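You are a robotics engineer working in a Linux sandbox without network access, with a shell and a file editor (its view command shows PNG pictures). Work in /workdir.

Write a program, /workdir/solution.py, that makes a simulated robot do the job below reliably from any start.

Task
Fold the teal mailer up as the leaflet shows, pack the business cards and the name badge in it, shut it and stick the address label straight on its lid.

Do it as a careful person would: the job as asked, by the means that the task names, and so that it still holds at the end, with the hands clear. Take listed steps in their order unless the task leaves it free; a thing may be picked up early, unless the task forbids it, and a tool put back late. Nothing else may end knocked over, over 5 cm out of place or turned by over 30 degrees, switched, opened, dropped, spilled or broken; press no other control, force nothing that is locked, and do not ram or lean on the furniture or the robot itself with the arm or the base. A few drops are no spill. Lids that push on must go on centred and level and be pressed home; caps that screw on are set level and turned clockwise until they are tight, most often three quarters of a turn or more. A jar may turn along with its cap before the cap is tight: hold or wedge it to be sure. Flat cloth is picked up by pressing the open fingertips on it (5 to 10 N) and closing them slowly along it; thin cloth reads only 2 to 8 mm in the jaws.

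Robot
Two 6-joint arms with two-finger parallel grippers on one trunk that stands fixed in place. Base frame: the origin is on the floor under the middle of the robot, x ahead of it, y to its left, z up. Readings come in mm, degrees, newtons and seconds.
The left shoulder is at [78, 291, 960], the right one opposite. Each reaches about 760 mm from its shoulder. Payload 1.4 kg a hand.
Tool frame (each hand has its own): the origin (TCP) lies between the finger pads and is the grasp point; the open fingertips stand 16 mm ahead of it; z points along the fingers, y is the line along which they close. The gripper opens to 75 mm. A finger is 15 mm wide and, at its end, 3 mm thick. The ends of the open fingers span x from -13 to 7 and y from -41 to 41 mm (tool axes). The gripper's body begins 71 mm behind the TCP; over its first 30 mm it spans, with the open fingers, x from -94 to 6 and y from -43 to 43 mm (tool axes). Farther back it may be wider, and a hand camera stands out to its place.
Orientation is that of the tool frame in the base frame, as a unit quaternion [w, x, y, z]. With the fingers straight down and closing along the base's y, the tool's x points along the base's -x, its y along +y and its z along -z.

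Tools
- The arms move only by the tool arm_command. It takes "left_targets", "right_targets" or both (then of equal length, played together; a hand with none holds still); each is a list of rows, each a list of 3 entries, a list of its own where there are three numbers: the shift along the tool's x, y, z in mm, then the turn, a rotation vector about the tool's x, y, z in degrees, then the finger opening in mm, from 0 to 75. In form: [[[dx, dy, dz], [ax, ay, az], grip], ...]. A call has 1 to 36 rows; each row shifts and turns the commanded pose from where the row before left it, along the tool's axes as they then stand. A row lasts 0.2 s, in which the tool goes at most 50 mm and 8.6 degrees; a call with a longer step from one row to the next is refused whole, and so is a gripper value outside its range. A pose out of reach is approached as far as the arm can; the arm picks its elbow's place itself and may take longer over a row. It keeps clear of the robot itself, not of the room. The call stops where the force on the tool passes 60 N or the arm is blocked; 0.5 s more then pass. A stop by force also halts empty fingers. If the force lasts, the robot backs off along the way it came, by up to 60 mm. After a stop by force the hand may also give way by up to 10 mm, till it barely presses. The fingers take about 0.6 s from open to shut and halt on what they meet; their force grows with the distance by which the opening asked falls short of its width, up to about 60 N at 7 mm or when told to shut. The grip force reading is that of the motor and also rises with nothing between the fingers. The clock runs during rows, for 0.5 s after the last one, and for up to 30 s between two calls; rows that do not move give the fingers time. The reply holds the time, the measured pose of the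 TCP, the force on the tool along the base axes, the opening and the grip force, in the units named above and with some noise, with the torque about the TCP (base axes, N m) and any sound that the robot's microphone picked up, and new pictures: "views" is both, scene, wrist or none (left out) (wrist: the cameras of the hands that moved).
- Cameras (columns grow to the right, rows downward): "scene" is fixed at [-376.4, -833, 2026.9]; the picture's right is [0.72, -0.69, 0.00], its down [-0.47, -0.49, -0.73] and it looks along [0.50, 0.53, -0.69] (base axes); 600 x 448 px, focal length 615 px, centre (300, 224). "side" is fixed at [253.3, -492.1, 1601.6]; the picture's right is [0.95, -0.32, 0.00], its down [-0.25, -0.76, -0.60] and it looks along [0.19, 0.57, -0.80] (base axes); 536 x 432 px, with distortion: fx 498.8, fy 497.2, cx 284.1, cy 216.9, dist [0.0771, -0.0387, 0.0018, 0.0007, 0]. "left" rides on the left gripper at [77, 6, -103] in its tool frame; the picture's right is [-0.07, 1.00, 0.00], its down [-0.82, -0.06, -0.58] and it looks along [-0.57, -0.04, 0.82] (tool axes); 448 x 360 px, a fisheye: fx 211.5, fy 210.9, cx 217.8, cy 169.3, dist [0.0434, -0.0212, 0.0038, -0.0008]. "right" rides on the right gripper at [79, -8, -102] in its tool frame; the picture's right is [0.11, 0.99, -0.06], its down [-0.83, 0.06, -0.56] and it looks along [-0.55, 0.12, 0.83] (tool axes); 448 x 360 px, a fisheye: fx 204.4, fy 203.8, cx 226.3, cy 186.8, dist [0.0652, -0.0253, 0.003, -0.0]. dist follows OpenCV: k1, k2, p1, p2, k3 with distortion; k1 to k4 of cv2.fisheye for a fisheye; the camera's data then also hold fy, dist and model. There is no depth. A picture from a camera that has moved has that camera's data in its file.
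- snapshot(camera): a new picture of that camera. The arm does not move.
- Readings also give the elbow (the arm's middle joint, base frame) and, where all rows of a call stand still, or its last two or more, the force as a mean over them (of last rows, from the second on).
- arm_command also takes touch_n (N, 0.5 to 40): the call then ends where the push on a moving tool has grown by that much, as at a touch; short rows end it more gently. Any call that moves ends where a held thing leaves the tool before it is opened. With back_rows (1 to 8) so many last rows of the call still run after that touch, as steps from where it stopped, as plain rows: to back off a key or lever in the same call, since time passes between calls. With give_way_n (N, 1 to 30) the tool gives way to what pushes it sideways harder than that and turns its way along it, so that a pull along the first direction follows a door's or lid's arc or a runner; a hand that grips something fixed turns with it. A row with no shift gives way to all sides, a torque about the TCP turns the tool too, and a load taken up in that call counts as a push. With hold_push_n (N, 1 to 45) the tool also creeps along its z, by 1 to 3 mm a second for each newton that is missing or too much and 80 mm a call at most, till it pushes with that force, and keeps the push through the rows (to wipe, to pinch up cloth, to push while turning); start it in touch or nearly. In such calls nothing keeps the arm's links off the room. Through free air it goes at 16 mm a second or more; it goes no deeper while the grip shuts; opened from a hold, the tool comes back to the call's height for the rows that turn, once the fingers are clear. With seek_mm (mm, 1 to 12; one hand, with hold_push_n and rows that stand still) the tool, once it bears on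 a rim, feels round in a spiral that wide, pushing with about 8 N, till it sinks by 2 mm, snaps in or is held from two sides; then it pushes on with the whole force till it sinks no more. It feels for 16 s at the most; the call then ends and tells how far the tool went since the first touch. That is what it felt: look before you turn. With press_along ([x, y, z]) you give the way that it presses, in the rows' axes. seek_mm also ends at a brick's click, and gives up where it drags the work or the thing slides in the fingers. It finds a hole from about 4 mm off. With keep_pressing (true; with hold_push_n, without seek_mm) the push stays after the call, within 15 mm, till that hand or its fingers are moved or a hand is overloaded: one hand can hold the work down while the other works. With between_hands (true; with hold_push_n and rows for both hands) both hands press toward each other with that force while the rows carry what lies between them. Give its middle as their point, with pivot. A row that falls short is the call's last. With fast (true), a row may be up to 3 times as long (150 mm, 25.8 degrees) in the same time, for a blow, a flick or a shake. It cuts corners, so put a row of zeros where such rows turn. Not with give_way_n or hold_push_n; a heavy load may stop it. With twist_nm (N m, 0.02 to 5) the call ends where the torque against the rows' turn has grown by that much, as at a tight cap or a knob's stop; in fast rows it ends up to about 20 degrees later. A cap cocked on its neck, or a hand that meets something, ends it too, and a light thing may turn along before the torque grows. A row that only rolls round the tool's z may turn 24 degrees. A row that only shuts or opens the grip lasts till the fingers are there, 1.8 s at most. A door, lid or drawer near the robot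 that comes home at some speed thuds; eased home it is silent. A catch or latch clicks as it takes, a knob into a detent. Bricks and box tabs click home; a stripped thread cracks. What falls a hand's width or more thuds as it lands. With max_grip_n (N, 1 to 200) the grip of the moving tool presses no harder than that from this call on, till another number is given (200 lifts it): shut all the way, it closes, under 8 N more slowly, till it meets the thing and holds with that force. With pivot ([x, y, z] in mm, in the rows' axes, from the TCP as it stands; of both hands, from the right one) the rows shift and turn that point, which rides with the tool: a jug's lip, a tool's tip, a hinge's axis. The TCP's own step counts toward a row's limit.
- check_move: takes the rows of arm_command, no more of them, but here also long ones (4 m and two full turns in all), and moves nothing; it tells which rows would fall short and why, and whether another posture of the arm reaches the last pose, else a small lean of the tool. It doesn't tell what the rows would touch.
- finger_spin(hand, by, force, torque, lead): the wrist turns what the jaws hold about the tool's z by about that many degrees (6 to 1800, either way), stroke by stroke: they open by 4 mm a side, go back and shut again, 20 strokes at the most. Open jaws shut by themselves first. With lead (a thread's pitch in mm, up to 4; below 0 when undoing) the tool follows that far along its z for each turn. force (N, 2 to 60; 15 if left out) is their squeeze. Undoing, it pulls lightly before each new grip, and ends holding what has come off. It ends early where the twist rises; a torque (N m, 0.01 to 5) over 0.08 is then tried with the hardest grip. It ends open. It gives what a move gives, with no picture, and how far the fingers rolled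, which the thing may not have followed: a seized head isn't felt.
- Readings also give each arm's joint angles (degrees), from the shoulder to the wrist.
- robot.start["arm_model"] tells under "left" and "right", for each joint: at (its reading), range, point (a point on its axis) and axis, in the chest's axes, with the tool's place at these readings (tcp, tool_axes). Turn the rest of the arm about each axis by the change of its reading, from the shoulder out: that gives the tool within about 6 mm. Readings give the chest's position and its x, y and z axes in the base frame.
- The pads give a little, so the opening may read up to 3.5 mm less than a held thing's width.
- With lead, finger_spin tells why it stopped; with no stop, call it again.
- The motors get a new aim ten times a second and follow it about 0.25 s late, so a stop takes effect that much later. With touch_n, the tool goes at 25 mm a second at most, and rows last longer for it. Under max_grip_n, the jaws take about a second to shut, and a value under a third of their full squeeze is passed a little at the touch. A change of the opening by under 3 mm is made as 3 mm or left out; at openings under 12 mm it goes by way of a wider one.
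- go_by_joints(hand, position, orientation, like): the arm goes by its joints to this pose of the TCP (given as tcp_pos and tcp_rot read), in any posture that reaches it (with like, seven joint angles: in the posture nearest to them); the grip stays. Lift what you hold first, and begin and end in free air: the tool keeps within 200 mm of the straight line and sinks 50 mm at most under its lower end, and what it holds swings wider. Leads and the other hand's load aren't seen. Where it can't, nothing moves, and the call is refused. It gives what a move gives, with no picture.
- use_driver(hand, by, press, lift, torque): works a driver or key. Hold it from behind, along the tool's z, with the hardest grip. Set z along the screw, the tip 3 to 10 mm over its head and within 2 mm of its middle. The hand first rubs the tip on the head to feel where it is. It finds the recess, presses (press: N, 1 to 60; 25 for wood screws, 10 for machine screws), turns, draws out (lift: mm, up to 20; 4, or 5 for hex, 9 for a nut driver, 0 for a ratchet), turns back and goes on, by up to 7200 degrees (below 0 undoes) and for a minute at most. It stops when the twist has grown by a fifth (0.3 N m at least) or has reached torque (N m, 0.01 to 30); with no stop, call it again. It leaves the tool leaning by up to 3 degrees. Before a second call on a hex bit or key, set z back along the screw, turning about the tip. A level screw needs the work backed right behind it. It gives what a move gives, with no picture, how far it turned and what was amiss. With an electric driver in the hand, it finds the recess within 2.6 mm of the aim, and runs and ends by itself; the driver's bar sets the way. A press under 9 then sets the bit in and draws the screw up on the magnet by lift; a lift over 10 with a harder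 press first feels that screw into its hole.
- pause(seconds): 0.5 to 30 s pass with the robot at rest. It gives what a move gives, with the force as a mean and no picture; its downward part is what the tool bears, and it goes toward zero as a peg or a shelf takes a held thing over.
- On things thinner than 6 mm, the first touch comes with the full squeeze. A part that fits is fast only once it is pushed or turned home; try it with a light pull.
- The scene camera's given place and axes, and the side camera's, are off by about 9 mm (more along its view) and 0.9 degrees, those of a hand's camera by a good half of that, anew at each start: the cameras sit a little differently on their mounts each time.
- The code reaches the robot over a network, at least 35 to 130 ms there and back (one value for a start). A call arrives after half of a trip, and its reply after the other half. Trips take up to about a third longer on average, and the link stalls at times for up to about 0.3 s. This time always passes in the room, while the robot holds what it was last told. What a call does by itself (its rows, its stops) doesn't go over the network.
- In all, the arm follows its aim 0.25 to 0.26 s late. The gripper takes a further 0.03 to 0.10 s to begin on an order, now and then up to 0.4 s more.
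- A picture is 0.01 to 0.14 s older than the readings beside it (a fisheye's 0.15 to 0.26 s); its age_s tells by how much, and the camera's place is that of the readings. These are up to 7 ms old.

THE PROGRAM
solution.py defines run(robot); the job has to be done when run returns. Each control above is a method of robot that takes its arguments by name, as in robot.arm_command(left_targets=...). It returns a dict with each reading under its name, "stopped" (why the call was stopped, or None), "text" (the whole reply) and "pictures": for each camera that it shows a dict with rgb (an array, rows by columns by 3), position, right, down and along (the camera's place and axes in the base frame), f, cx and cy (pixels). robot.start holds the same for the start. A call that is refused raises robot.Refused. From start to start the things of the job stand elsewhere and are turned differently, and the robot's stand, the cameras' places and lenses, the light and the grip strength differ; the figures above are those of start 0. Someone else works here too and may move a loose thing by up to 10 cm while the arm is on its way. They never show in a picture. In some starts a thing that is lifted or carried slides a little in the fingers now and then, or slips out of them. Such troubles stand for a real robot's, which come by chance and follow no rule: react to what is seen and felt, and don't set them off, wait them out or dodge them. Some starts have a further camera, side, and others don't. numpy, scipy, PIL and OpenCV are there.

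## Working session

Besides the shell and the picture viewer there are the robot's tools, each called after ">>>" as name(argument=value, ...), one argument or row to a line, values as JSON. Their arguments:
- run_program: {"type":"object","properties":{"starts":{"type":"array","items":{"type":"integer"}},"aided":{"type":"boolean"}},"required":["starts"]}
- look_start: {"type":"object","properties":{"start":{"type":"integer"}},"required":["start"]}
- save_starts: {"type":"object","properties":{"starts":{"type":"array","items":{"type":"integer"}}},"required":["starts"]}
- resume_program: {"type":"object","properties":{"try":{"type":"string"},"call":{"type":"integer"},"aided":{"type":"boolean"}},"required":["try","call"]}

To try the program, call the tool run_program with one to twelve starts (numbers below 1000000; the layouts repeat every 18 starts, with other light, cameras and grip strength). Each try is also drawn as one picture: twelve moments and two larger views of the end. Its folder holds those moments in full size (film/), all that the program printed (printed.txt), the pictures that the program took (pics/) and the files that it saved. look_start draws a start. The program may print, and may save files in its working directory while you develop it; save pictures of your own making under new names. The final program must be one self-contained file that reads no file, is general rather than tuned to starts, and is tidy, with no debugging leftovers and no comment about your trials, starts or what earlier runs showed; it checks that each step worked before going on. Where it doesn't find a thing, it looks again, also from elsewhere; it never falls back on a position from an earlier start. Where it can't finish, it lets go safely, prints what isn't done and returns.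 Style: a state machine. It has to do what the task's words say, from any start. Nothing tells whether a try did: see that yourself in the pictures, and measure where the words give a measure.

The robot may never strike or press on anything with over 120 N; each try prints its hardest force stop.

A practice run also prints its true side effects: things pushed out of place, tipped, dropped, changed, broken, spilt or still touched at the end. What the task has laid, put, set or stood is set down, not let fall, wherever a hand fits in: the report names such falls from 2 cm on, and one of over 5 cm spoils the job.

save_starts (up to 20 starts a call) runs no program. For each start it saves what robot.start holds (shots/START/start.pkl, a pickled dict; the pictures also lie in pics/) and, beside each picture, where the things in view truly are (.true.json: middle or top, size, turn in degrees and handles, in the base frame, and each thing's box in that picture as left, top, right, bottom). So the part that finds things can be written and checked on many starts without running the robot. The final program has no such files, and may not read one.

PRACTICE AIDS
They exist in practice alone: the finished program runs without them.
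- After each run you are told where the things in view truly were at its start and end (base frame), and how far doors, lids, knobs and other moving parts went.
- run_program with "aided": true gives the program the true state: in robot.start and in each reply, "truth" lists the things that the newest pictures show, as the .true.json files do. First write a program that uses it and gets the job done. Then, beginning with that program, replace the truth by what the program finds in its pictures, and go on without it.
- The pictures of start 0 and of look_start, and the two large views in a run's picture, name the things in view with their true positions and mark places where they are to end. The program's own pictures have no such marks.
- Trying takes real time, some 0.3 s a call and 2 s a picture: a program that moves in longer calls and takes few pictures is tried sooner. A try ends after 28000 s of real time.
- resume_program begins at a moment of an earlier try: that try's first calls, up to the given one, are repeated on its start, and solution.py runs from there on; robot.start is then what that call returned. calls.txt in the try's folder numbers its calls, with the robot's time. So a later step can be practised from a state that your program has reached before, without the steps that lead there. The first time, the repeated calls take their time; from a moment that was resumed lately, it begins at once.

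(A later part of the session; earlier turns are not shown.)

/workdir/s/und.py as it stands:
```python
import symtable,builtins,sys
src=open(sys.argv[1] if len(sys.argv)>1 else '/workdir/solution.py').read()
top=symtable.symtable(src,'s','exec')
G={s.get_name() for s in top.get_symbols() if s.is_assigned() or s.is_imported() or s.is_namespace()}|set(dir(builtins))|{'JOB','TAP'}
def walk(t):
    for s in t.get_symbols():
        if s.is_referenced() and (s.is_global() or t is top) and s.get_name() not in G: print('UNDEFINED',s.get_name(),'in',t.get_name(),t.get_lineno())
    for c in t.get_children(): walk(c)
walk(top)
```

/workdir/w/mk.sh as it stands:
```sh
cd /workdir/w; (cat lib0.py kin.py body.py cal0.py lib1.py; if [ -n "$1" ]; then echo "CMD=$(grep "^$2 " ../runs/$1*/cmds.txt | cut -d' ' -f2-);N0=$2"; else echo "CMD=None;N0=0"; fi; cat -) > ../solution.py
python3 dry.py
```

```bash
cd /workdir/s && cat 74_worker.py && cat mk.sh && cat dev.py
```

```text
# ------------------------------------------------------------------------------ playing scripts

LEANS = np.array([0, -6, 6, -12, 12, -18, 18, -24, 24.0])      # about the line on which the jaws close
NO_LEAN = LEANS[:1]
TIP_SPHERES = np.r_[0:4, 10:14]


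def key_ways(script, hand):
    """Poses and openings that stand for all of a hand's waypoints."""
    ways = [way for step in script if step.hand == hand for way in step.ways]
    marks = np.array([(way.pose[:3] * [70, 70, 70, 1]).ravel() for way in ways])
    chosen = [0]
    while (gaps := norm(marks[:, None] - marks[chosen], axis=-1).min(1)).max() > 22:
        chosen.append(gaps.argmax())
    return np.array([ways[k].pose for k in chosen]), np.array([ways[k].grip for k in chosen])


class Worker:
    """Judges where a script can be played, and plays it."""

    def __init__(self, hands):
        self.hands, self.bench = hands, hands.bench

    def strains(self, hand, poses, grips, ignoring, frames=None, blocks=()):
        """For each pose: 0 if it is well in reach and clear of everything, else the more the worse."""
        joints, margin = joints_for(hand, poses)
        centres, radii = body_spheres(hand, joints, grips)
        gaps = (self.bench.distance(centres, ignoring) - radii).min(-1)
        above = np.delete(self.bench.above_top(centres) - radii, TIP_SPHERES, -1).min(-1)
        for block in blocks:
            hand_gaps = distance_to_block(carry(inv(frames), centres), *block) - radii
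            gaps = np.minimum(gaps, 7 + np.delete(hand_gaps, TIP_SPHERES, -1).min(-1) / 3)
        return 4 * np.maximum(6 - margin, 0) + 3 * np.maximum(12 - gaps, 0) + 3 * np.maximum(2 - above, 0)

    def judge(self, script, frames, ignoring, leans=NO_LEAN, blocks=()):
        """For each frame, the strain of a script played there, and each hand's best lean."""
        total, best, frames = 0, {}, frames[..., None, :, :]
        for hand in {step.hand for step in script}:
            poses, grips = key_ways(script, hand)
            strains = np.array([self.strains(hand, frames @ poses @ turn(Y, lean), grips, ignoring, frames, blocks).max(-1)
                                + 0.3 * abs(lean) for lean in leans])
            total, best[hand] = total + strains.min(0), leans[strains.argmin(0)]
        return total, best

    def judge_at_mailer(self, script, sites, leans=LEANS):
        """Judges a script in the mailer's frame; a lid that it leaves standing is in the wrists' way."""
        bent = [PANEL[name] for step in script for name in step.folds]
        standing = MOVED_BY[:, PANEL['lid']] & ~MOVED_BY[:, bent].any(1)
        blocks = list(itertools.compress(self.bench.mailer.moved(np.eye(4)).blocks(), standing))
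        return self.judge(script, sites, (MAILER,) + ITEMS, leans, blocks)

    def sweeps(self, script, frame, leans):
        """For each hand, the spheres (x, y, z, radius) that cover its arm's way through a script."""
        spheres = {}
        for hand, lean in leans.items():
            poses, grips = key_ways(script, hand)
            centres, radii = body_spheres(hand, joints_for(hand, frame @ poses @ turn(Y, lean))[0], grips)
            spheres[hand] = np.c_[centres.reshape(-1, 3), np.tile(radii, len(poses))]
        return spheres

    def withdraw(self, hand):
        """Lets go of the mailer, if the hand is at it, and draws the fingers out the way they point."""
        arm = self.hands[hand]
        arm.squeeze = FULL_SQUEEZE
        if self.bench.clearance(*arm.spheres(arm.joints, arm.width)) > 20:
            return
        here, opening = arm.pose, min(arm.width + 22, WIDE_OPEN) if arm.width > arm.aim.grip + 0.3 else arm.width
        poses = shift(*(60 * unit(UP * np.c_[[0.3, 0.8, 2, 6]] - here[:3, 2])).T) @ here
        strains = self.strains(hand, poses, opening, (MAILER,) + ITEMS)
        self.hands.follow(hand, [Way(here, arm.aim.grip)] + [Way(here, opening)] * 3 + [Way(poses[strains.argmin()], opening)])

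    def play(self, script, frame, leans=None):
        for step in script:
            lean = turn(Y, leans[step.hand] if leans else 0)
            ways = [way._replace(pose=frame @ way.pose @ lean, force=frame[:3, :3] @ way.force) for way in step.ways]
            if step.routed:
                self.hands.go(step.hand, ways[0].pose, ways[0].grip)
                self.hands.settle(step.hand)
                ways = ways[1:]
            self.hands.follow(step.hand, ways)
            if step.firm:
                self.hands.press_on(step.hand)
            if step.width and not step.width[0] < self.hands[step.hand].width < step.width[1]:
                raise Setback(f'the {step.hand} hand does not hold what it should')
            if step.rest:
                self.hands.wait(step.rest)
            self.bench.mailer = self.bench.mailer.folded(step.folds)


# mk.sh "python settings" [rundir call]...
cd /workdir/s; cat [0-9]*.py dev.py > ../solution.py; echo "$1" >> ../solution.py; shift
while [ -n "$1" ]; do python3 -c "
import pickle,glob
S=pickle.load(open(glob.glob('/workdir/runs/$1')[0]+'/states.pkl','rb'))[0];print('RESUME +=',[[s for s in S if s[1]==$2][-1]])" >> ../solution.py; shift 2; done
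python3 und.py


# ---- DEV
import pickle, time, traceback, zlib, base64, io, builtins
np.set_printoptions(precision=1, suppress=True, linewidth=200)
def print(*a, end='\n'): open('out.txt', 'a').write(' '.join(('%.1f' % x if isinstance(x, (float, np.floating)) else str(x)) for x in a) + end)
def LOG(*a): print('   ', *[{k[0]: int(v) for k, v in x.items()} if isinstance(x, dict) else x for x in a])
SHORT = lambda n: ''.join(w[0] for w in n.split()) if ' ' in n else n[:2].replace('li', 'LID')
TN = {'front': 'front wall', 'back': 'back wall', 'lid': 'lid', 'flap': 'tuck flap'}
for _s in HANDS: TN.update({f'{_s} {a}': f'{_s} {b}' for a, b in (('front ear',) * 2, ('back ear',) * 2, ('wing', 'lid wing'), ('outer', 'outer wall'), ('top', 'wall top'), ('inner', 'inner wall'))})
TN = {k: 'teal mailer ' + v for k, v in TN.items()}; TN['floor'] = 'teal mailer'
TC = {'floor': (0, 0), 'lid': (0, 166.7), 'flap': (0, 246.5), 'back': (0, 83.9), 'front': (0, -83.9)}
for _s in HANDS: TC.update({f'{_s} {n}': (SIDE[_s] * x, y) for n, (x, y) in {'wing': (114.2, 168.2), 'back ear': (122.6, 82.4), 'front ear': (122.6, -82.4), 'outer': (129.8, 0), 'top': (161.2, 0), 'inner': (192, 0)}.items()})
def true_mailer(T, fresh, old=None):
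    ang = np.array([T[TN[n]].get('now', 0) if TN[n] in fresh or (old is None and TN[n] in T) else (0 if old is None else old[n]) for n in PANEL], float)
    m = Mailer(np.eye(4), ang); N = [n for n in PANEL if TN[n] in fresh and all(TN[PANELS[k].name] in fresh for k in hangs_on(PANEL[n]))]
    f = T['teal mailer']
    for n in PANEL:
        kids = [k for k in PANEL if k != n and MOVED_BY[PANEL[k], PANEL[n]] and TN[k] in fresh]
        if kids and TN[n] not in fresh and 'teal mailer' in fresh:
            p = m.moved(shift(*f['centre']) @ turn(Z, f['yaw']))
            ang[PANEL[n]] = min(range(0, 120, 2), key=lambda a: sum(norm(place(p.folded({n: a}).frames[PANEL[k]] @ shift(*TC[k], 0)) - T[TN[k]]['centre']) for k in kids))
    if len(N) < 4: return Mailer(shift(*f['centre']) @ turn(Z, f['yaw']), ang)
    A = np.array([place(m.frames[PANEL[n]] @ shift(*TC[n], 0)) for n in N]); B = np.array([T[TN[n]]['centre'] for n in N])
    R = turn(Z, np.degrees(np.angle((((B - B.mean(0))[:, :2] @ [1, 1j]) * ((A - A.mean(0))[:, :2] @ [1, 1j]).conj()).sum())))
    return Mailer(shift(*B.mean(0)) @ R @ shift(*-A.mean(0)), ang)
def brief(m, g=None): return '%d,%d,%d/%.0f ' % (*place(m.pose).round(), yaw_of(m.pose)) + ' '.join('%s=%.0f' % (SHORT(n), m[n]) for n in PANEL if (abs(m[n]) > 2.5 if g is None else abs(m[n] - g.get(n, 0)) > 3.5 and not g.update({n: m[n]})))
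class Tap:
    def __init__(s, r): s.r = r; s.start = r.start; s.Refused = r.Refused; s.n = 0; s.t = 0; s.log = []; s.T = {}; s.age = {}; s.states = []; s.tracks = []; s.note('start', {}, r.start)
    def note(s, name, k, r):
        for t in r.get('truth', []):
            o = s.T.get(t['name'])
            if o and 'mailer' not in t['name'] and 'slat' not in t['name'] and t['name'] not in JOB.packed and JOB.hands[RIGHT].load is None and norm(np.subtract(o['centre'], t['centre'])[:2]) > 8: print('   ~#%d' % s.n, t['name'], np.int32(t['centre']), int(t.get('yaw', 0)), t.get('tilt'))
            s.T[t['name']] = t; s.age[t['name']] = s.n
        s.t = r['time_s'] if 'time_s' in r else s.t
        j = globals().get('JOB')
        s.log.append((s.n, name, k, {a: ({c: {u: v for u, v in p.items() if u != 'rgb'} for c, p in b.items()} if a == 'pictures' else b) for a, b in r.items() if a != 'text'},
                      j and {h: (j.hands[h].command, j.hands[h].wanted, j.hands[h].aim.pose, j.hands[h].aim.force, j.hands[h].errors) for h in HANDS}))
        ex = [f'{a}: {r[a]}'.split('; the comm')[0].replace('stopped: stopped in', 'stop')[:110] for a in r if (a not in s.start or a == 'stopped') and not a.startswith(('stopped ', 'stops ')) and r[a] is not None and not any(w in a for w in ('allow', 'mean', 'truth', 'taken'))]
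        if ex: print('   !#%d' % s.n, *ex)
    def fresh(s, n): return {k for k, a in s.age.items() if a >= n}
    def __getattr__(s, name):
        def call(**k):
            if name == 'arm_command' and globals().get('FILM'): k['views'] = 'scene'
            r = getattr(s.r, name)(**k); s.n += 1; s.note(name, k, r); return r
        return call
class _P(pickle.Pickler):
    def persistent_id(s, o):
        if isinstance(o, Tap): return 'TAP'
        if isinstance(o, type) and globals().get(o.__name__) is o and o.__name__ != 'Counter': return o.__name__
class _U(pickle.Unpickler):
    def persistent_load(s, n): return globals()[n]
def dump_job(j):
    d = j.bench.distances; j.bench.distances = None; f = io.BytesIO(); _P(f).dump(j); j.bench.distances = d; return zlib.compress(f.getvalue())
def load_job(b):
    j = _U(io.BytesIO(zlib.decompress(b))).load(); j.bench.set_clutter(j.bench.clutter)
    f = Job(type('R', (), {'start': dict(TAP.start, pictures={h: dict(rgb=np.random.rand(30, 30, 3), f=1, fy=1, cx=1, cy=1, dist=[0], position=[0, 0, 0], along=[0, 0, 1], right=[1, 0, 0]) for h in HANDS})}))
    for get in (lambda j: j, lambda j: j.bench, lambda j: j.hands, lambda j: j.eyes, lambda j: j.worker, lambda j: j.hands[LEFT], lambda j: j.hands[RIGHT]):
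        for k, v in vars(get(f)).items(): vars(get(j)).setdefault(k, v)
    return j
def save(): pickle.dump(TAP.log, open('log.pkl', 'wb')); pickle.dump((TAP.states, TAP.tracks), open('states.pkl', 'wb'))
def hook(cls, name):
    def deco(f): old = getattr(cls, name); setattr(cls, name, lambda s, *a, **k: f(old, s, *a, **k))
    return deco
@hook(Job, 'advance')
def _(old, s):
    TAP.states.append((TAP.t, TAP.n, s.state, dump_job(s))); print('#%d t%.0f' % (TAP.n, TAP.t), s.state)
    if s.state == STOP or len(TAP.states) > LIMIT: raise SystemExit
    old(s)
@hook(Hands, 'look')
def _(old, s, hand): v = old(s, hand); v.n = TAP.n; return v
@hook(Eyes, 'survey')
def _(old, s):
    old(s); s.G = s.bench.mailer.pose @ inv(true_mailer(TAP.T, TAP.fresh(0)).pose) if TAP.T else None
    LOG('M', brief(s.bench.mailer), 'edge', place(s.bench.corner), yaw_of(s.bench.corner))
@hook(Eyes, 'track')
def _(old, s, views, unsure):
    g = s.bench.mailer; t = None
    if TAP.T and s.G is not None: t = true_mailer(TAP.T, TAP.fresh(min(v.n for v in views)), g); t = t.moved(s.G @ t.pose); LOG('T', brief(t, SHOWN))
    TAP.tracks.append(([v.n for v in views], list(unsure), (g.pose, g.angles), t and (t.pose, t.angles), JOB.state))
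    if USE_TRUTH: return 0, t.moved(shift(0, 0, s.bench.height + 1.1 - t.pose[2, 3]) @ t.pose)
    e, m = old(s, views, unsure)
    if t is None: LOG('M', brief(m, SHOWN), *['?%.2f' % e] * int(e > 0.04))
    else:
        d = np.r_[place(m.pose - t.pose)[:2], wrap(yaw_of(m.pose) - yaw_of(t.pose))]; bad = ['%s=%d' % (SHORT(n), m[n]) for n in PANEL if abs(m[n] - t[n]) > (5 if n in unsure or n in ('front', 'back', 'lid') else 16) and 'top' not in n and 'inner' not in n]
        if bad or norm(d[:2]) > 3.5 or abs(d[2]) > 1.2 or e > 0.04: LOG('M', d, '?%.2f' % e, *bad)
    return e, m
@hook(Worker, 'play')
def _(old, s, script, frame, leans=None):
    on = VERBOSE and (VERBOSE == 1 or JOB.state in VERBOSE)
    if on and CHUNK and (not CHUNK_IF or eval(CHUNK_IF)): script = [st._replace(ways=st.ways[k:k + CHUNK], routed=st.routed and k == 0, **({} if k + CHUNK >= len(st.ways) else dict(width=None, rest=0, folds={}))) for st in script for k in range(0, len(st.ways), CHUNK)]
    for st in script:
        try: old(s, [st._replace(rest=0)], frame, leans)
        finally:
            a = s.hands[st.hand]; o = ''
            if on:
                n = TAP.n + 1
                for c in CAMS: TAP.snapshot(camera={'own': st.hand, 'other': OTHER[st.hand]}.get(c, c))
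                if TAP.T:
                    f = TAP.T['teal mailer']
                    o = 'M%d,%d/%d/%d ' % (*carry(inv(s.bench.mailer.pose) @ JOB.eyes.G, [f['centre']])[0, :2].round(), round(wrap(f['yaw'] + yaw_of(JOB.eyes.G) - yaw_of(s.bench.mailer.pose))), f['tilt']) + ' '.join('%s=%.0f' % (SHORT(k), TAP.T[TN[k]]['now']) for k in PANEL if k != 'floor' and TN[k] in TAP.fresh(n) and abs(TAP.T[TN[k]]['now'] - s.bench.mailer[k]) > 3)
                print('     .%d' % TAP.n, st.hand[0], 'e%d,%d,%d' % tuple((place(a.pose - a.aim.pose) @ frame[:3, :3]).round()), 'w%.1f' % a.width, o)
        if st.rest: s.hands.wait(st.rest)
SHOWN = {}; CHUNK = 0; CHUNK_IF = ''; CAMS = ('scene',)
RESUME = []; PATCH = ''; STOP = None; LIMIT = 999; USE_TRUTH = False; VERBOSE = 0
def run(robot):
    global TAP, JOB
    TAP = Tap(robot); t0 = time.time()
    try:
        if RESUME:
            TAP.t, TAP.n, _, b = min(RESUME, key=lambda r: abs(r[0] - robot.start['time_s'])); JOB = load_job(b); JOB.visits.clear(); exec(PATCH, globals())
        else: JOB = Job(TAP)
        JOB.run()
    except SystemExit: pass
    except Exception: print('\n'.join(l for l in traceback.format_exc(-3).split('\n') if '^^' not in l and '~~' not in l))
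    print('#%d t%.0f real %.0f cpu %.0f' % (TAP.n, TAP.t, time.time() - t0, time.process_time()))
    save()
```

```bash
cd /workdir/s && cat 80_job.py
```

```text
# ---------------------------------------------------------------------------- the state machine

SITES = np.array(list(itertools.product(np.arange(335, 486, 15.0), np.arange(-240, 241, 24.0), np.arange(-114, -65, 8.0))))
OVERHANG = 21           # of the front wall over the bench's edge, for the first fold
LABEL_SEATS = shift(15, 0, WALL + CARD) @ turn(Z, np.array([90, -90]))
PACKING_TILTS, OVER_WALL = (36, 32, 40), 68
STATES = ('survey', 'lay_out_blank', 'fold_front', 'fold_back', 'fold_ears', 'fold_sides', 'pack',
          'fold_wings', 'fold_flap', 'shut', 'take_label', 'stick_label', 'press_label', 'inspect')
PATIENCE = 14           # visits that one state may have


class Job:
    """Each state is a method that does a part of the job, or sees it done, and names the next state."""

    def __init__(self, robot):
        self.bench = Bench()
        self.hands = Hands(robot, self.bench)
        self.eyes, self.worker = Eyes(self.hands), Worker(self.hands)
        self.slider = Slider(self.worker)
        self.state, self.visits, self.shaken = 'survey', Counter(), False
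        self.peaks, self.locked, self.packed = {}, set(), set()
        self.label_grip = self.label_home = None

    @property
    def mailer(self):
        return self.bench.mailer

    def run(self):
        while self.state != 'done':
            self.visits[self.state] += 1
            if self.visits[self.state] > PATIENCE:
                self.give_up()
                return
            self.advance()

    def advance(self):
        try:
            if self.shaken:
                self.recover()
            self.state = getattr(self, self.state)()
        except Setback as setback:
            print(f'{self.state}: {setback}')
            self.shaken = True

    def recover(self):
        """Frees the hands after a setback and looks at the mailer anew."""
        self.free_hands()
        if self.mailer:
            self.eyes.watch(PANEL)
        if self.hands[RIGHT].load:
            self.lay_aside(self.swept_by(self.mailer.pose[None]))
        self.shaken = False

    def give_up(self):
        print('Not done:', ', '.join(STATES[STATES.index(self.state):]).replace('_', ' '))
        for step in (self.recover, self.return_label, lambda: self.hands.park(LEFT), lambda: self.hands.park(RIGHT)):
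            try:
                step()
            except Setback as setback:
                print(f'letting go: {setback}')

    def free_hands(self):
        if self.hands[RIGHT].has_lost_item():
            item, self.hands[RIGHT].load = self.hands[RIGHT].held(), None
            self.eyes.note(item._replace(pose=shift(*place(item.pose)[:2], self.bench.height + item.size[Z])))
        for hand in sorted(HANDS, key=lambda hand: -place(self.hands[hand].pose)[Z]):
            if self.hands[hand].load is None:
                self.worker.withdraw(hand)

    # ---- choosing where to work

    def loose_items(self):
        return [self.bench.things[name] for name in ITEMS if name not in self.packed]

    def site_costs(self, sites):
        """How poor these places are for the mailer as it is, whatever is to be done there."""
        points = carry(sites, self.mailer.moved(np.eye(4)).edges()[0][::5])
        gaps = self.bench.distance(points, (MAILER,) + ITEMS).min(1)
        crowding = sum(distance_to_block(points, *item.block()).min(1) < 15 for item in self.loose_items())
        return 3 * np.maximum(15 - gaps, 0) + 8 * crowding

    def best_site(self, scripts, sites, fits_here, leans=LEANS):
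        """The best pose for the mailer (None: where it is) and the best of the scripts to play there."""
        x, y = place(sites)[:, X], place(sites)[:, Y]
        costs = self.site_costs(sites)
        liking = 0.06 * np.abs(x - 395) + 0.025 * np.abs(y) + 0.12 * np.abs(yaw_of(sites) + 90 - 0.6 * atan(y, x))
        few = np.argsort(costs + liking)[:90:2]
        sites, costs = sites[few], costs[few] + (30 if 20 < self.mailer['back'] < 50 else 10) + 0.5 * liking[few]
        if fits_here:
            sites, costs = np.concatenate([sites, self.mailer.pose[None]]), np.r_[costs, 0]
        totals = np.array([costs + self.worker.judge_at_mailer(script, sites, leans)[0] + 2 * rank for rank, script in enumerate(scripts)])
        choice, site = np.unravel_index(totals.argmin(), totals.shape)
        LOG('site', choice, place(sites[site]), yaw_of(sites[site]), totals.min(), totals[:, -1] if fits_here else '')
        return None if fits_here and site == len(sites) - 1 else sites[site], choice

    def bring_mailer(self, scripts, leans=LEANS):
        """Takes the mailer to where one of the scripts can be played, and tells which."""
        def supported(poses):
            floor = carry(poses, [(x, -HALF_DEPTH, 0) for x in (-HALF_WIDTH, HALF_WIDTH)])
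            return self.bench.inset(floor).min(-1)

        sites = shift(SITES[:, 0], SITES[:, 1], place(self.mailer.pose)[Z]) @ turn(Z, SITES[:, 2])
        site, choice = self.best_site(scripts, sites[supported(sites) > 10], supported(self.mailer.pose) > 0, leans)
        if site is not None:
            self.carry_mailer(site)
        return choice

    def work_on_mailer(self, scripts, later=(), leans=LEANS):
        return self.perform(scripts[self.bring_mailer([script + list(later) for script in scripts], leans)], later, leans=leans)

    def perform(self, script, later=(), path=None, leans=LEANS):
        """Makes room for a script and for the mailer's path, and plays the script; gives the hands' leans."""
        frame = self.mailer.pose
        leans = self.worker.judge_at_mailer(script + list(later), frame, leans)[1]
        sweeps = self.worker.sweeps(script, frame, leans)
        self.make_room(np.vstack(list(sweeps.values()) + ([] if path is None else [self.swept_by(path)])))
        for hand in sweeps:
            self.hands.make_way(hand, frame @ key_ways(script, hand)[0])
        LOG('leans', leans)
        self.worker.play(script, frame, leans)
        return leans

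    def swept_by(self, path):
        points = carry(path, self.mailer.moved(np.eye(4)).edges()[0][::4]).reshape(-1, 3)
        return np.c_[points, np.full(len(points), 4)]

    def carry_mailer(self, site):
        here = self.mailer.pose
        scripts = [carry_script(hand, self.mailer, inv(here) @ site) for hand in HANDS]
        script = min(scripts, key=lambda script: self.worker.judge_at_mailer(script, here)[0])
        self.perform(script, path=blend(here, site, np.linspace(0, 1, 8)))
        self.bench.mailer = self.mailer.moved(site)
        self.eyes.watch()

    def make_room(self, spheres):
        """Sets aside the items that lie in the way of these spheres (x, y, z, radius)."""
        for item in self.loose_items():
            if (distance_to_block(spheres[:, :3], *item.block()) - spheres[:, 3]).min() < 10:
                self.set_aside(item.name, spheres)

    # ---- handling the items

    def easiest(self, options, frame, ignoring, limit=20):
        """Of (cost, script, ...) tuples, the one with the least cost and strain, or None."""
        costs = [option[0] + self.worker.judge(option[1], frame, ignoring)[0] for option in options]
        LOG('easiest', np.argmin(costs), min(costs), options[np.argmin(costs)][0])
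        return options[np.argmin(costs)] if min(costs) < limit else None

    def pick_up(self, item, tilts):
        """Picks an item up, if a grip with one of these tilts is in reach; tells whether one was."""
        options = [(rank, pick_script(RIGHT, item, on_item(item, half_turn, tilt)), tilt)
                   for rank, tilt in enumerate(tilts) for half_turn in (0, 180)]
        flat = (MAILER,) if self.mailer['front'] < 20 else ()
        best = self.easiest(options, item.pose, (item.name,) + flat)
        if best is None:
            return False
        _, script, tilt = best
        self.worker.play(script[:1], item.pose)
        self.eyes.confirm(item.name, RIGHT)
        self.hands[RIGHT].squeeze = GENTLE_SQUEEZE
        self.worker.play(script[1:], item.pose)
        self.hands[RIGHT].load = item._replace(pose=inv(on_item(item, 0, tilt)))
        del self.bench.things[item.name]
        return True

    def put_down(self, seat, depth):
        item = self.hands[RIGHT].load
        *lower, leave = put_script(RIGHT, item, inv(item.pose), depth)
        self.worker.play(lower, seat)
        self.hands[RIGHT].load, self.hands[RIGHT].squeeze = None, FULL_SQUEEZE
        self.eyes.note(item._replace(pose=seat))
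        self.worker.play([leave], seat)

    def rake(self, item):
        out = place(item.pose) - SHOULDER[RIGHT]
        options = [(abs(aside) / 5 + tilt / 10, rake_script(RIGHT, item, atan(out[Y], out[X]) - yaw_of(item.pose) + aside, tilt, roll))
                   for aside in (0, -15, 15) for tilt in range(20, 61, 4) for roll in (0, 90, -90)]
        best = self.easiest(options, item.pose, (item.name,), 60)
        if best is None:
            raise Setback(f'the {item.name} cannot be reached')
        self.worker.play(best[1], item.pose)
        self.eyes.note(item._replace(pose=shift(*-90 * unit(out * [1, 1, 0])) @ item.pose))

    def set_aside(self, name, spheres):
        """Lays an item where it is easy to pick up and clear of these spheres."""
        self.hands.park(LEFT)
        for _ in range(4):
            item = self.eyes.find(name, RIGHT)
            if self.pick_up(item, (20, 30, 10, 0, 38, -10, 45)):
                self.lay_aside(spheres)
                return
            self.rake(item)
        raise Setback(f'the {name} cannot be picked up')

    def lay_aside(self, spheres):
        item = self.hands[RIGHT].load
        spots = level_points(np.arange(260, 640, 15.0), np.arange(-620, 60, 15.0), self.bench.height + item.size[Z]).reshape(-1, 3)
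        out = (spots - SHOULDER[RIGHT]) * [1, 1, 0]
        seats = shift(*spots.T) @ turn(Z, atan(out[:, Y], out[:, X]))
        corners = carry(seats, item._replace(pose=np.eye(4)).corners()[1::2])
        low = spheres[spheres[:, Z] - spheres[:, 3] < self.bench.height + 40]
        room = np.min([self.bench.distance(corners).min(1), self.bench.distance(spots) - 25, self.bench.inset(corners).min(1) + 15,
                       [(distance_to_block(low[:, :3], seat, item.size / 2) - low[:, 3]).min() for seat in seats]], 0)
        costs = (0.03 * np.maximum(55 - room, 0) ** 2 + 0.04 * np.abs(norm(out, axis=1) - 430) + 0.04 * np.abs(spots[:, Y] + 440)
                 + self.worker.judge(put_script(RIGHT, item, inv(item.pose), 35), seats, ())[0])
        LOG('aside', item.name, spots[costs.argmin()], costs.min(), room[costs.argmin()])
        self.put_down(seats[costs.argmin()], 35)

    def is_inside(self, item):
        return (np.abs(place(inv(self.mailer.pose) @ item.pose)[:2]) < (HALF_WIDTH, HALF_DEPTH)).all()

    def return_label(self):
        if self.hands[LEFT].load:
            self.worker.play(sum(lay_script(LEFT, *self.label_grip), []), self.label_home)
            self.hands[LEFT].load = None

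    def lock_side(self, hand, leans):
        """Levers on a rolled side wall till its tabs click, and lets it go; tells whether they did."""
        arm, clicks = self.hands[hand], self.hands.clicks
        for _ in range(4):
            self.worker.play([squeeze_step(hand, min(arm.width + 3.5, 20))], self.mailer.pose, leans)
            if arm.width < 6.8:
                break
        for step in lever_steps(hand):
            home = self.hands.clicks >= clicks + 2
            self.worker.play([step], self.mailer.pose, leans)
            if home:
                break
        self.hands.wait(6)
        slid = place(arm.pose - self.mailer.pose @ astride_side(hand, 98, 29, 0))
        self.bench.mailer = self.mailer.moved(shift(*slid[:2], 0) @ self.mailer.pose)
        self.hands.let_go(hand, 18)
        self.worker.play(leave_side(hand, arm.width), self.mailer.pose, leans)
        return self.hands.clicks > clicks

    def next_peak(self, crease, usual, wanted, most):
        """How far to overbend a crease: as usual at first, then by what the last bend fell short."""
        if crease in self.peaks and self.mailer[crease] > wanted - 30:
            usual = max(usual, self.peaks[crease] + (wanted - self.mailer[crease]) / SPRING)
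        self.peaks[crease] = min(usual, most)
        return self.peaks[crease]

    # ---- the states

    def survey(self):
        self.eyes.survey()
        return 'lay_out_blank'

    def lay_out_blank(self):
        """Slides the blank till its front wall juts out over the bench's edge, and makes the first fold."""
        def overhangs(poses):
            return -self.bench.inset(carry(poses, [(x, -HALF_DEPTH - WALL, 0) for x in (-50, 50)]))

        if self.mailer['front'] > 50:
            return 'fold_front'
        facing_edge = turn(Z, yaw_of(self.bench.corner) - 90)
        sites = shift(400, np.arange(-260, 261, 10.0), place(self.mailer.pose)[Z]) @ facing_edge
        sites = sites @ shift(0, overhangs(sites).mean(1) - OVERHANG, 0)
        scripts = [first_fold_script(hand, self.mailer, tilt) for tilt in (30, 26, 22, 19) for hand in HANDS]
        here = overhangs(self.mailer.pose)
        ready = here.min() > 14 or (self.mailer['front'] > 30 and abs(wrap(yaw_of(self.mailer.pose) + 90)) < 40)
        site, choice = self.best_site(scripts, sites, ready, LEANS[:3])
        if site is None:
            self.perform(scripts[choice], leans=LEANS[:3])
            self.eyes.watch(['front'])
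        else:
            short = max(OVERHANG - here.min(), 0) * (apart(site, self.mailer.pose)[0] < 30 and here.min() > 0)
            path = self.slider.path(site @ shift(0, -short, 0))
            self.make_room(self.swept_by(path) + [0, 0, 0, 10])
            self.slider.slide(path)
            self.eyes.watch()
        return 'lay_out_blank'

    def fold_front(self):
        if self.mailer['front'] > 84 or self.peaks.get('front') == 165:
            return 'fold_back'
        peak = self.next_peak('front', 149, 89, 165)
        self.work_on_mailer([front_script(hand, self.mailer, peak) for hand in HANDS])
        self.eyes.watch(['front'])
        return 'fold_front'

    def fold_back(self):
        if self.mailer['back'] > 87 or (self.mailer['back'] > 75 and self.peaks.get('back') == 165):
            return 'fold_ears'
        if self.mailer['back'] < 28:
            scripts = [lift_lid_script(hand, self.mailer) for hand in (RIGHT, LEFT)]
            sequels = [back_script(hand, self.mailer.folded({'back': 40}), 152) for hand in (RIGHT, LEFT)]
            self.perform(scripts[self.bring_mailer([script + sequel for script, sequel in zip(scripts, sequels)])])
        else:
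            peak = self.next_peak('back', 152, 92, 165)
            self.work_on_mailer([back_script(hand, self.mailer, peak) for hand in (RIGHT, LEFT)])
        self.eyes.watch(['back', 'lid', 'front'])
        return 'fold_back'

    def fold_ears(self):
        for hand in HANDS:
            peaks = {end: self.next_peak(f'{hand} {end} ear', usual, 93, 162) for end, usual in (('back', 154), ('front', 144))
                     if hand not in self.locked and self.mailer[f'{hand} {end} ear'] < 84}
            if peaks:
                self.work_on_mailer([ears_script(hand, self.mailer, peaks)])
                self.eyes.watch([f'{hand} back ear', f'{hand} front ear'])
                return 'fold_ears'
        self.eyes.fixed.update(name for name in PANEL if name.endswith('ear'))
        return 'fold_sides'

    def fold_sides(self):
        if not self.locked and self.mailer['back'] < 83.5 and self.visits['fold_sides'] % 2:
            self.work_on_mailer([back_script(hand, self.mailer) for hand in (RIGHT, LEFT)])
            self.eyes.watch(['back'])
            return 'fold_sides'
        for hand in (RIGHT, LEFT):
            if hand not in self.locked:
                leans = self.work_on_mailer([side_script(hand, self.mailer)], lever_steps(hand)[:3])
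                clicked = self.lock_side(hand, leans)
                self.eyes.watch([f'{hand} {part}' for part in ('outer', 'top', 'inner')])
                if clicked and self.mailer[f'{hand} outer'] > 73:
                    self.locked.add(hand)
                    self.eyes.fixed.update(locked_side(hand))
                    self.bench.mailer = self.mailer.folded(locked_side(hand))
                return 'fold_sides'
        return 'pack'

    def pack(self):
        for item in self.loose_items():
            seat = seat_in_mailer(item)
            self.bring_mailer([put_script(RIGHT, item, on_item(item, 0, PACKING_TILTS[0]), OVER_WALL, seat)], NO_LEAN)
            self.hands.park(LEFT)
            item = self.eyes.find(item.name, RIGHT)
            if self.is_inside(item):
                self.packed.add(item.name)
                del self.bench.things[item.name]
            elif self.pick_up(item, PACKING_TILTS):
                self.eyes.watch()
                self.hands.park(LEFT)
                self.put_down(self.mailer.pose @ seat, OVER_WALL)
                self.eyes.watch()
            else:
                self.set_aside(item.name, self.swept_by(self.mailer.pose[None]) + [0, 0, 0, 15 * self.visits['pack']])
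            return 'pack'
        return 'fold_wings'

    def fold_wings(self):
        for hand in HANDS:
            if self.mailer[f'{hand} wing'] < 92:
                self.work_on_mailer([wing_script(hand, self.mailer, self.next_peak(f'{hand} wing', 174, 98, 195))])
                self.eyes.watch([f'{hand} wing'])
                return 'fold_wings'
        return 'fold_flap'

    def fold_flap(self):
        if self.mailer['flap'] > 45:
            return 'shut'
        self.work_on_mailer([flap_script(hand, self.mailer, 110) for hand in HANDS])
        self.eyes.watch(['flap'])
        return 'fold_flap'

    def shut(self):
        if self.mailer['lid'] > 70:
            return 'take_label'
        self.work_on_mailer([shut_script(hand, self.mailer) for hand in (RIGHT, LEFT)], leans=LEANS[:5])
        self.eyes.watch(['lid', 'flap'])
        return 'shut'

    def lay_strains(self, swing, side):
        """How hard it is to lay the label with this grip, from the front and from the back."""
        return self.worker.judge(sum(lay_script(LEFT, swing, side), []), self.mailer.pose @ LABEL_SEATS, (MAILER,))[0]

    def take_label(self):
        self.hands.park(RIGHT)
        label = self.eyes.find(LABEL, LEFT)
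        options = []
        for swing, side in itertools.product(range(-75, 76, 15), (1, -1)):
            cost = self.lay_strains(swing, side).min() + 0.25 * abs(swing)
            options += [(cost + 0.4 * (pitch - 30), peel_script(LEFT, swing, pitch, side), swing, side) for pitch in range(30, 56, 5)]
        _, peel, swing, side = self.easiest(options, label.pose, (LABEL,), np.inf)
        LOG('label', swing, side, self.lay_strains(swing, side), self.worker.judge(peel, label.pose, (LABEL,))[0])
        self.worker.play(peel, label.pose)
        self.hands[LEFT].load = label._replace(pose=inv(on_label(-27, 0, swing, 0, side)))
        self.label_grip, self.label_home = (swing, side), self.bench.things.pop(LABEL).pose
        self.hands.look(LEFT)
        return 'stick_label'

    def stick_label(self):
        if self.hands[LEFT].load is None:
            return 'press_label'
        seat = LABEL_SEATS[self.lay_strains(*self.label_grip).argmin()]
        hover, lay, leave = lay_script(LEFT, *self.label_grip)
        self.worker.play(hover, self.mailer.pose @ seat)
        self.hands.look(LEFT)
        self.eyes.watch()
        self.worker.play(hover + lay, self.mailer.pose @ seat)
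        self.eyes.note(self.hands[LEFT].load._replace(pose=self.mailer.pose @ seat))
        self.hands[LEFT].load = None
        high, on = (leaning(RIGHT, *place(seat @ shift(16, 0, z)), 0.9) for z in (35, 1))
        self.worker.play([Step(RIGHT, [Way(high), Way(on), Way(on, force=down(6))], True)], self.mailer.pose)
        self.worker.play(leave, self.mailer.pose @ seat)
        self.worker.play([Step(RIGHT, [Way(on), Way(high)])], self.mailer.pose)
        return 'press_label'

    def press_label(self):
        self.hands.park(LEFT)
        seat = inv(self.mailer.pose) @ self.eyes.find(LABEL, RIGHT).pose
        for x, y in ((-5, 0), (-28, -16), (-28, 16), (28, 16), (28, -16)):
            self.worker.play(press_steps(RIGHT, *place(seat @ shift(x, y, 0))[:2], 5), self.mailer.pose)
        return 'inspect'

    def inspect(self):
        label = self.eyes.find(LABEL, RIGHT)
        self.eyes.watch(['lid'])
        if self.mailer['lid'] < 80:
            print('Not done: the lid has come open.')
        askew = wrap(yaw_of(label.pose) - yaw_of(self.mailer.pose), 90)
        LOG('askew', askew, place(inv(self.mailer.pose) @ label.pose))
        if abs(askew) > 8:
            print(f'Not done: the label sits {abs(askew):.0f} degrees askew.')
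        return 'done'


def run(robot):
    Job(robot).run()
```

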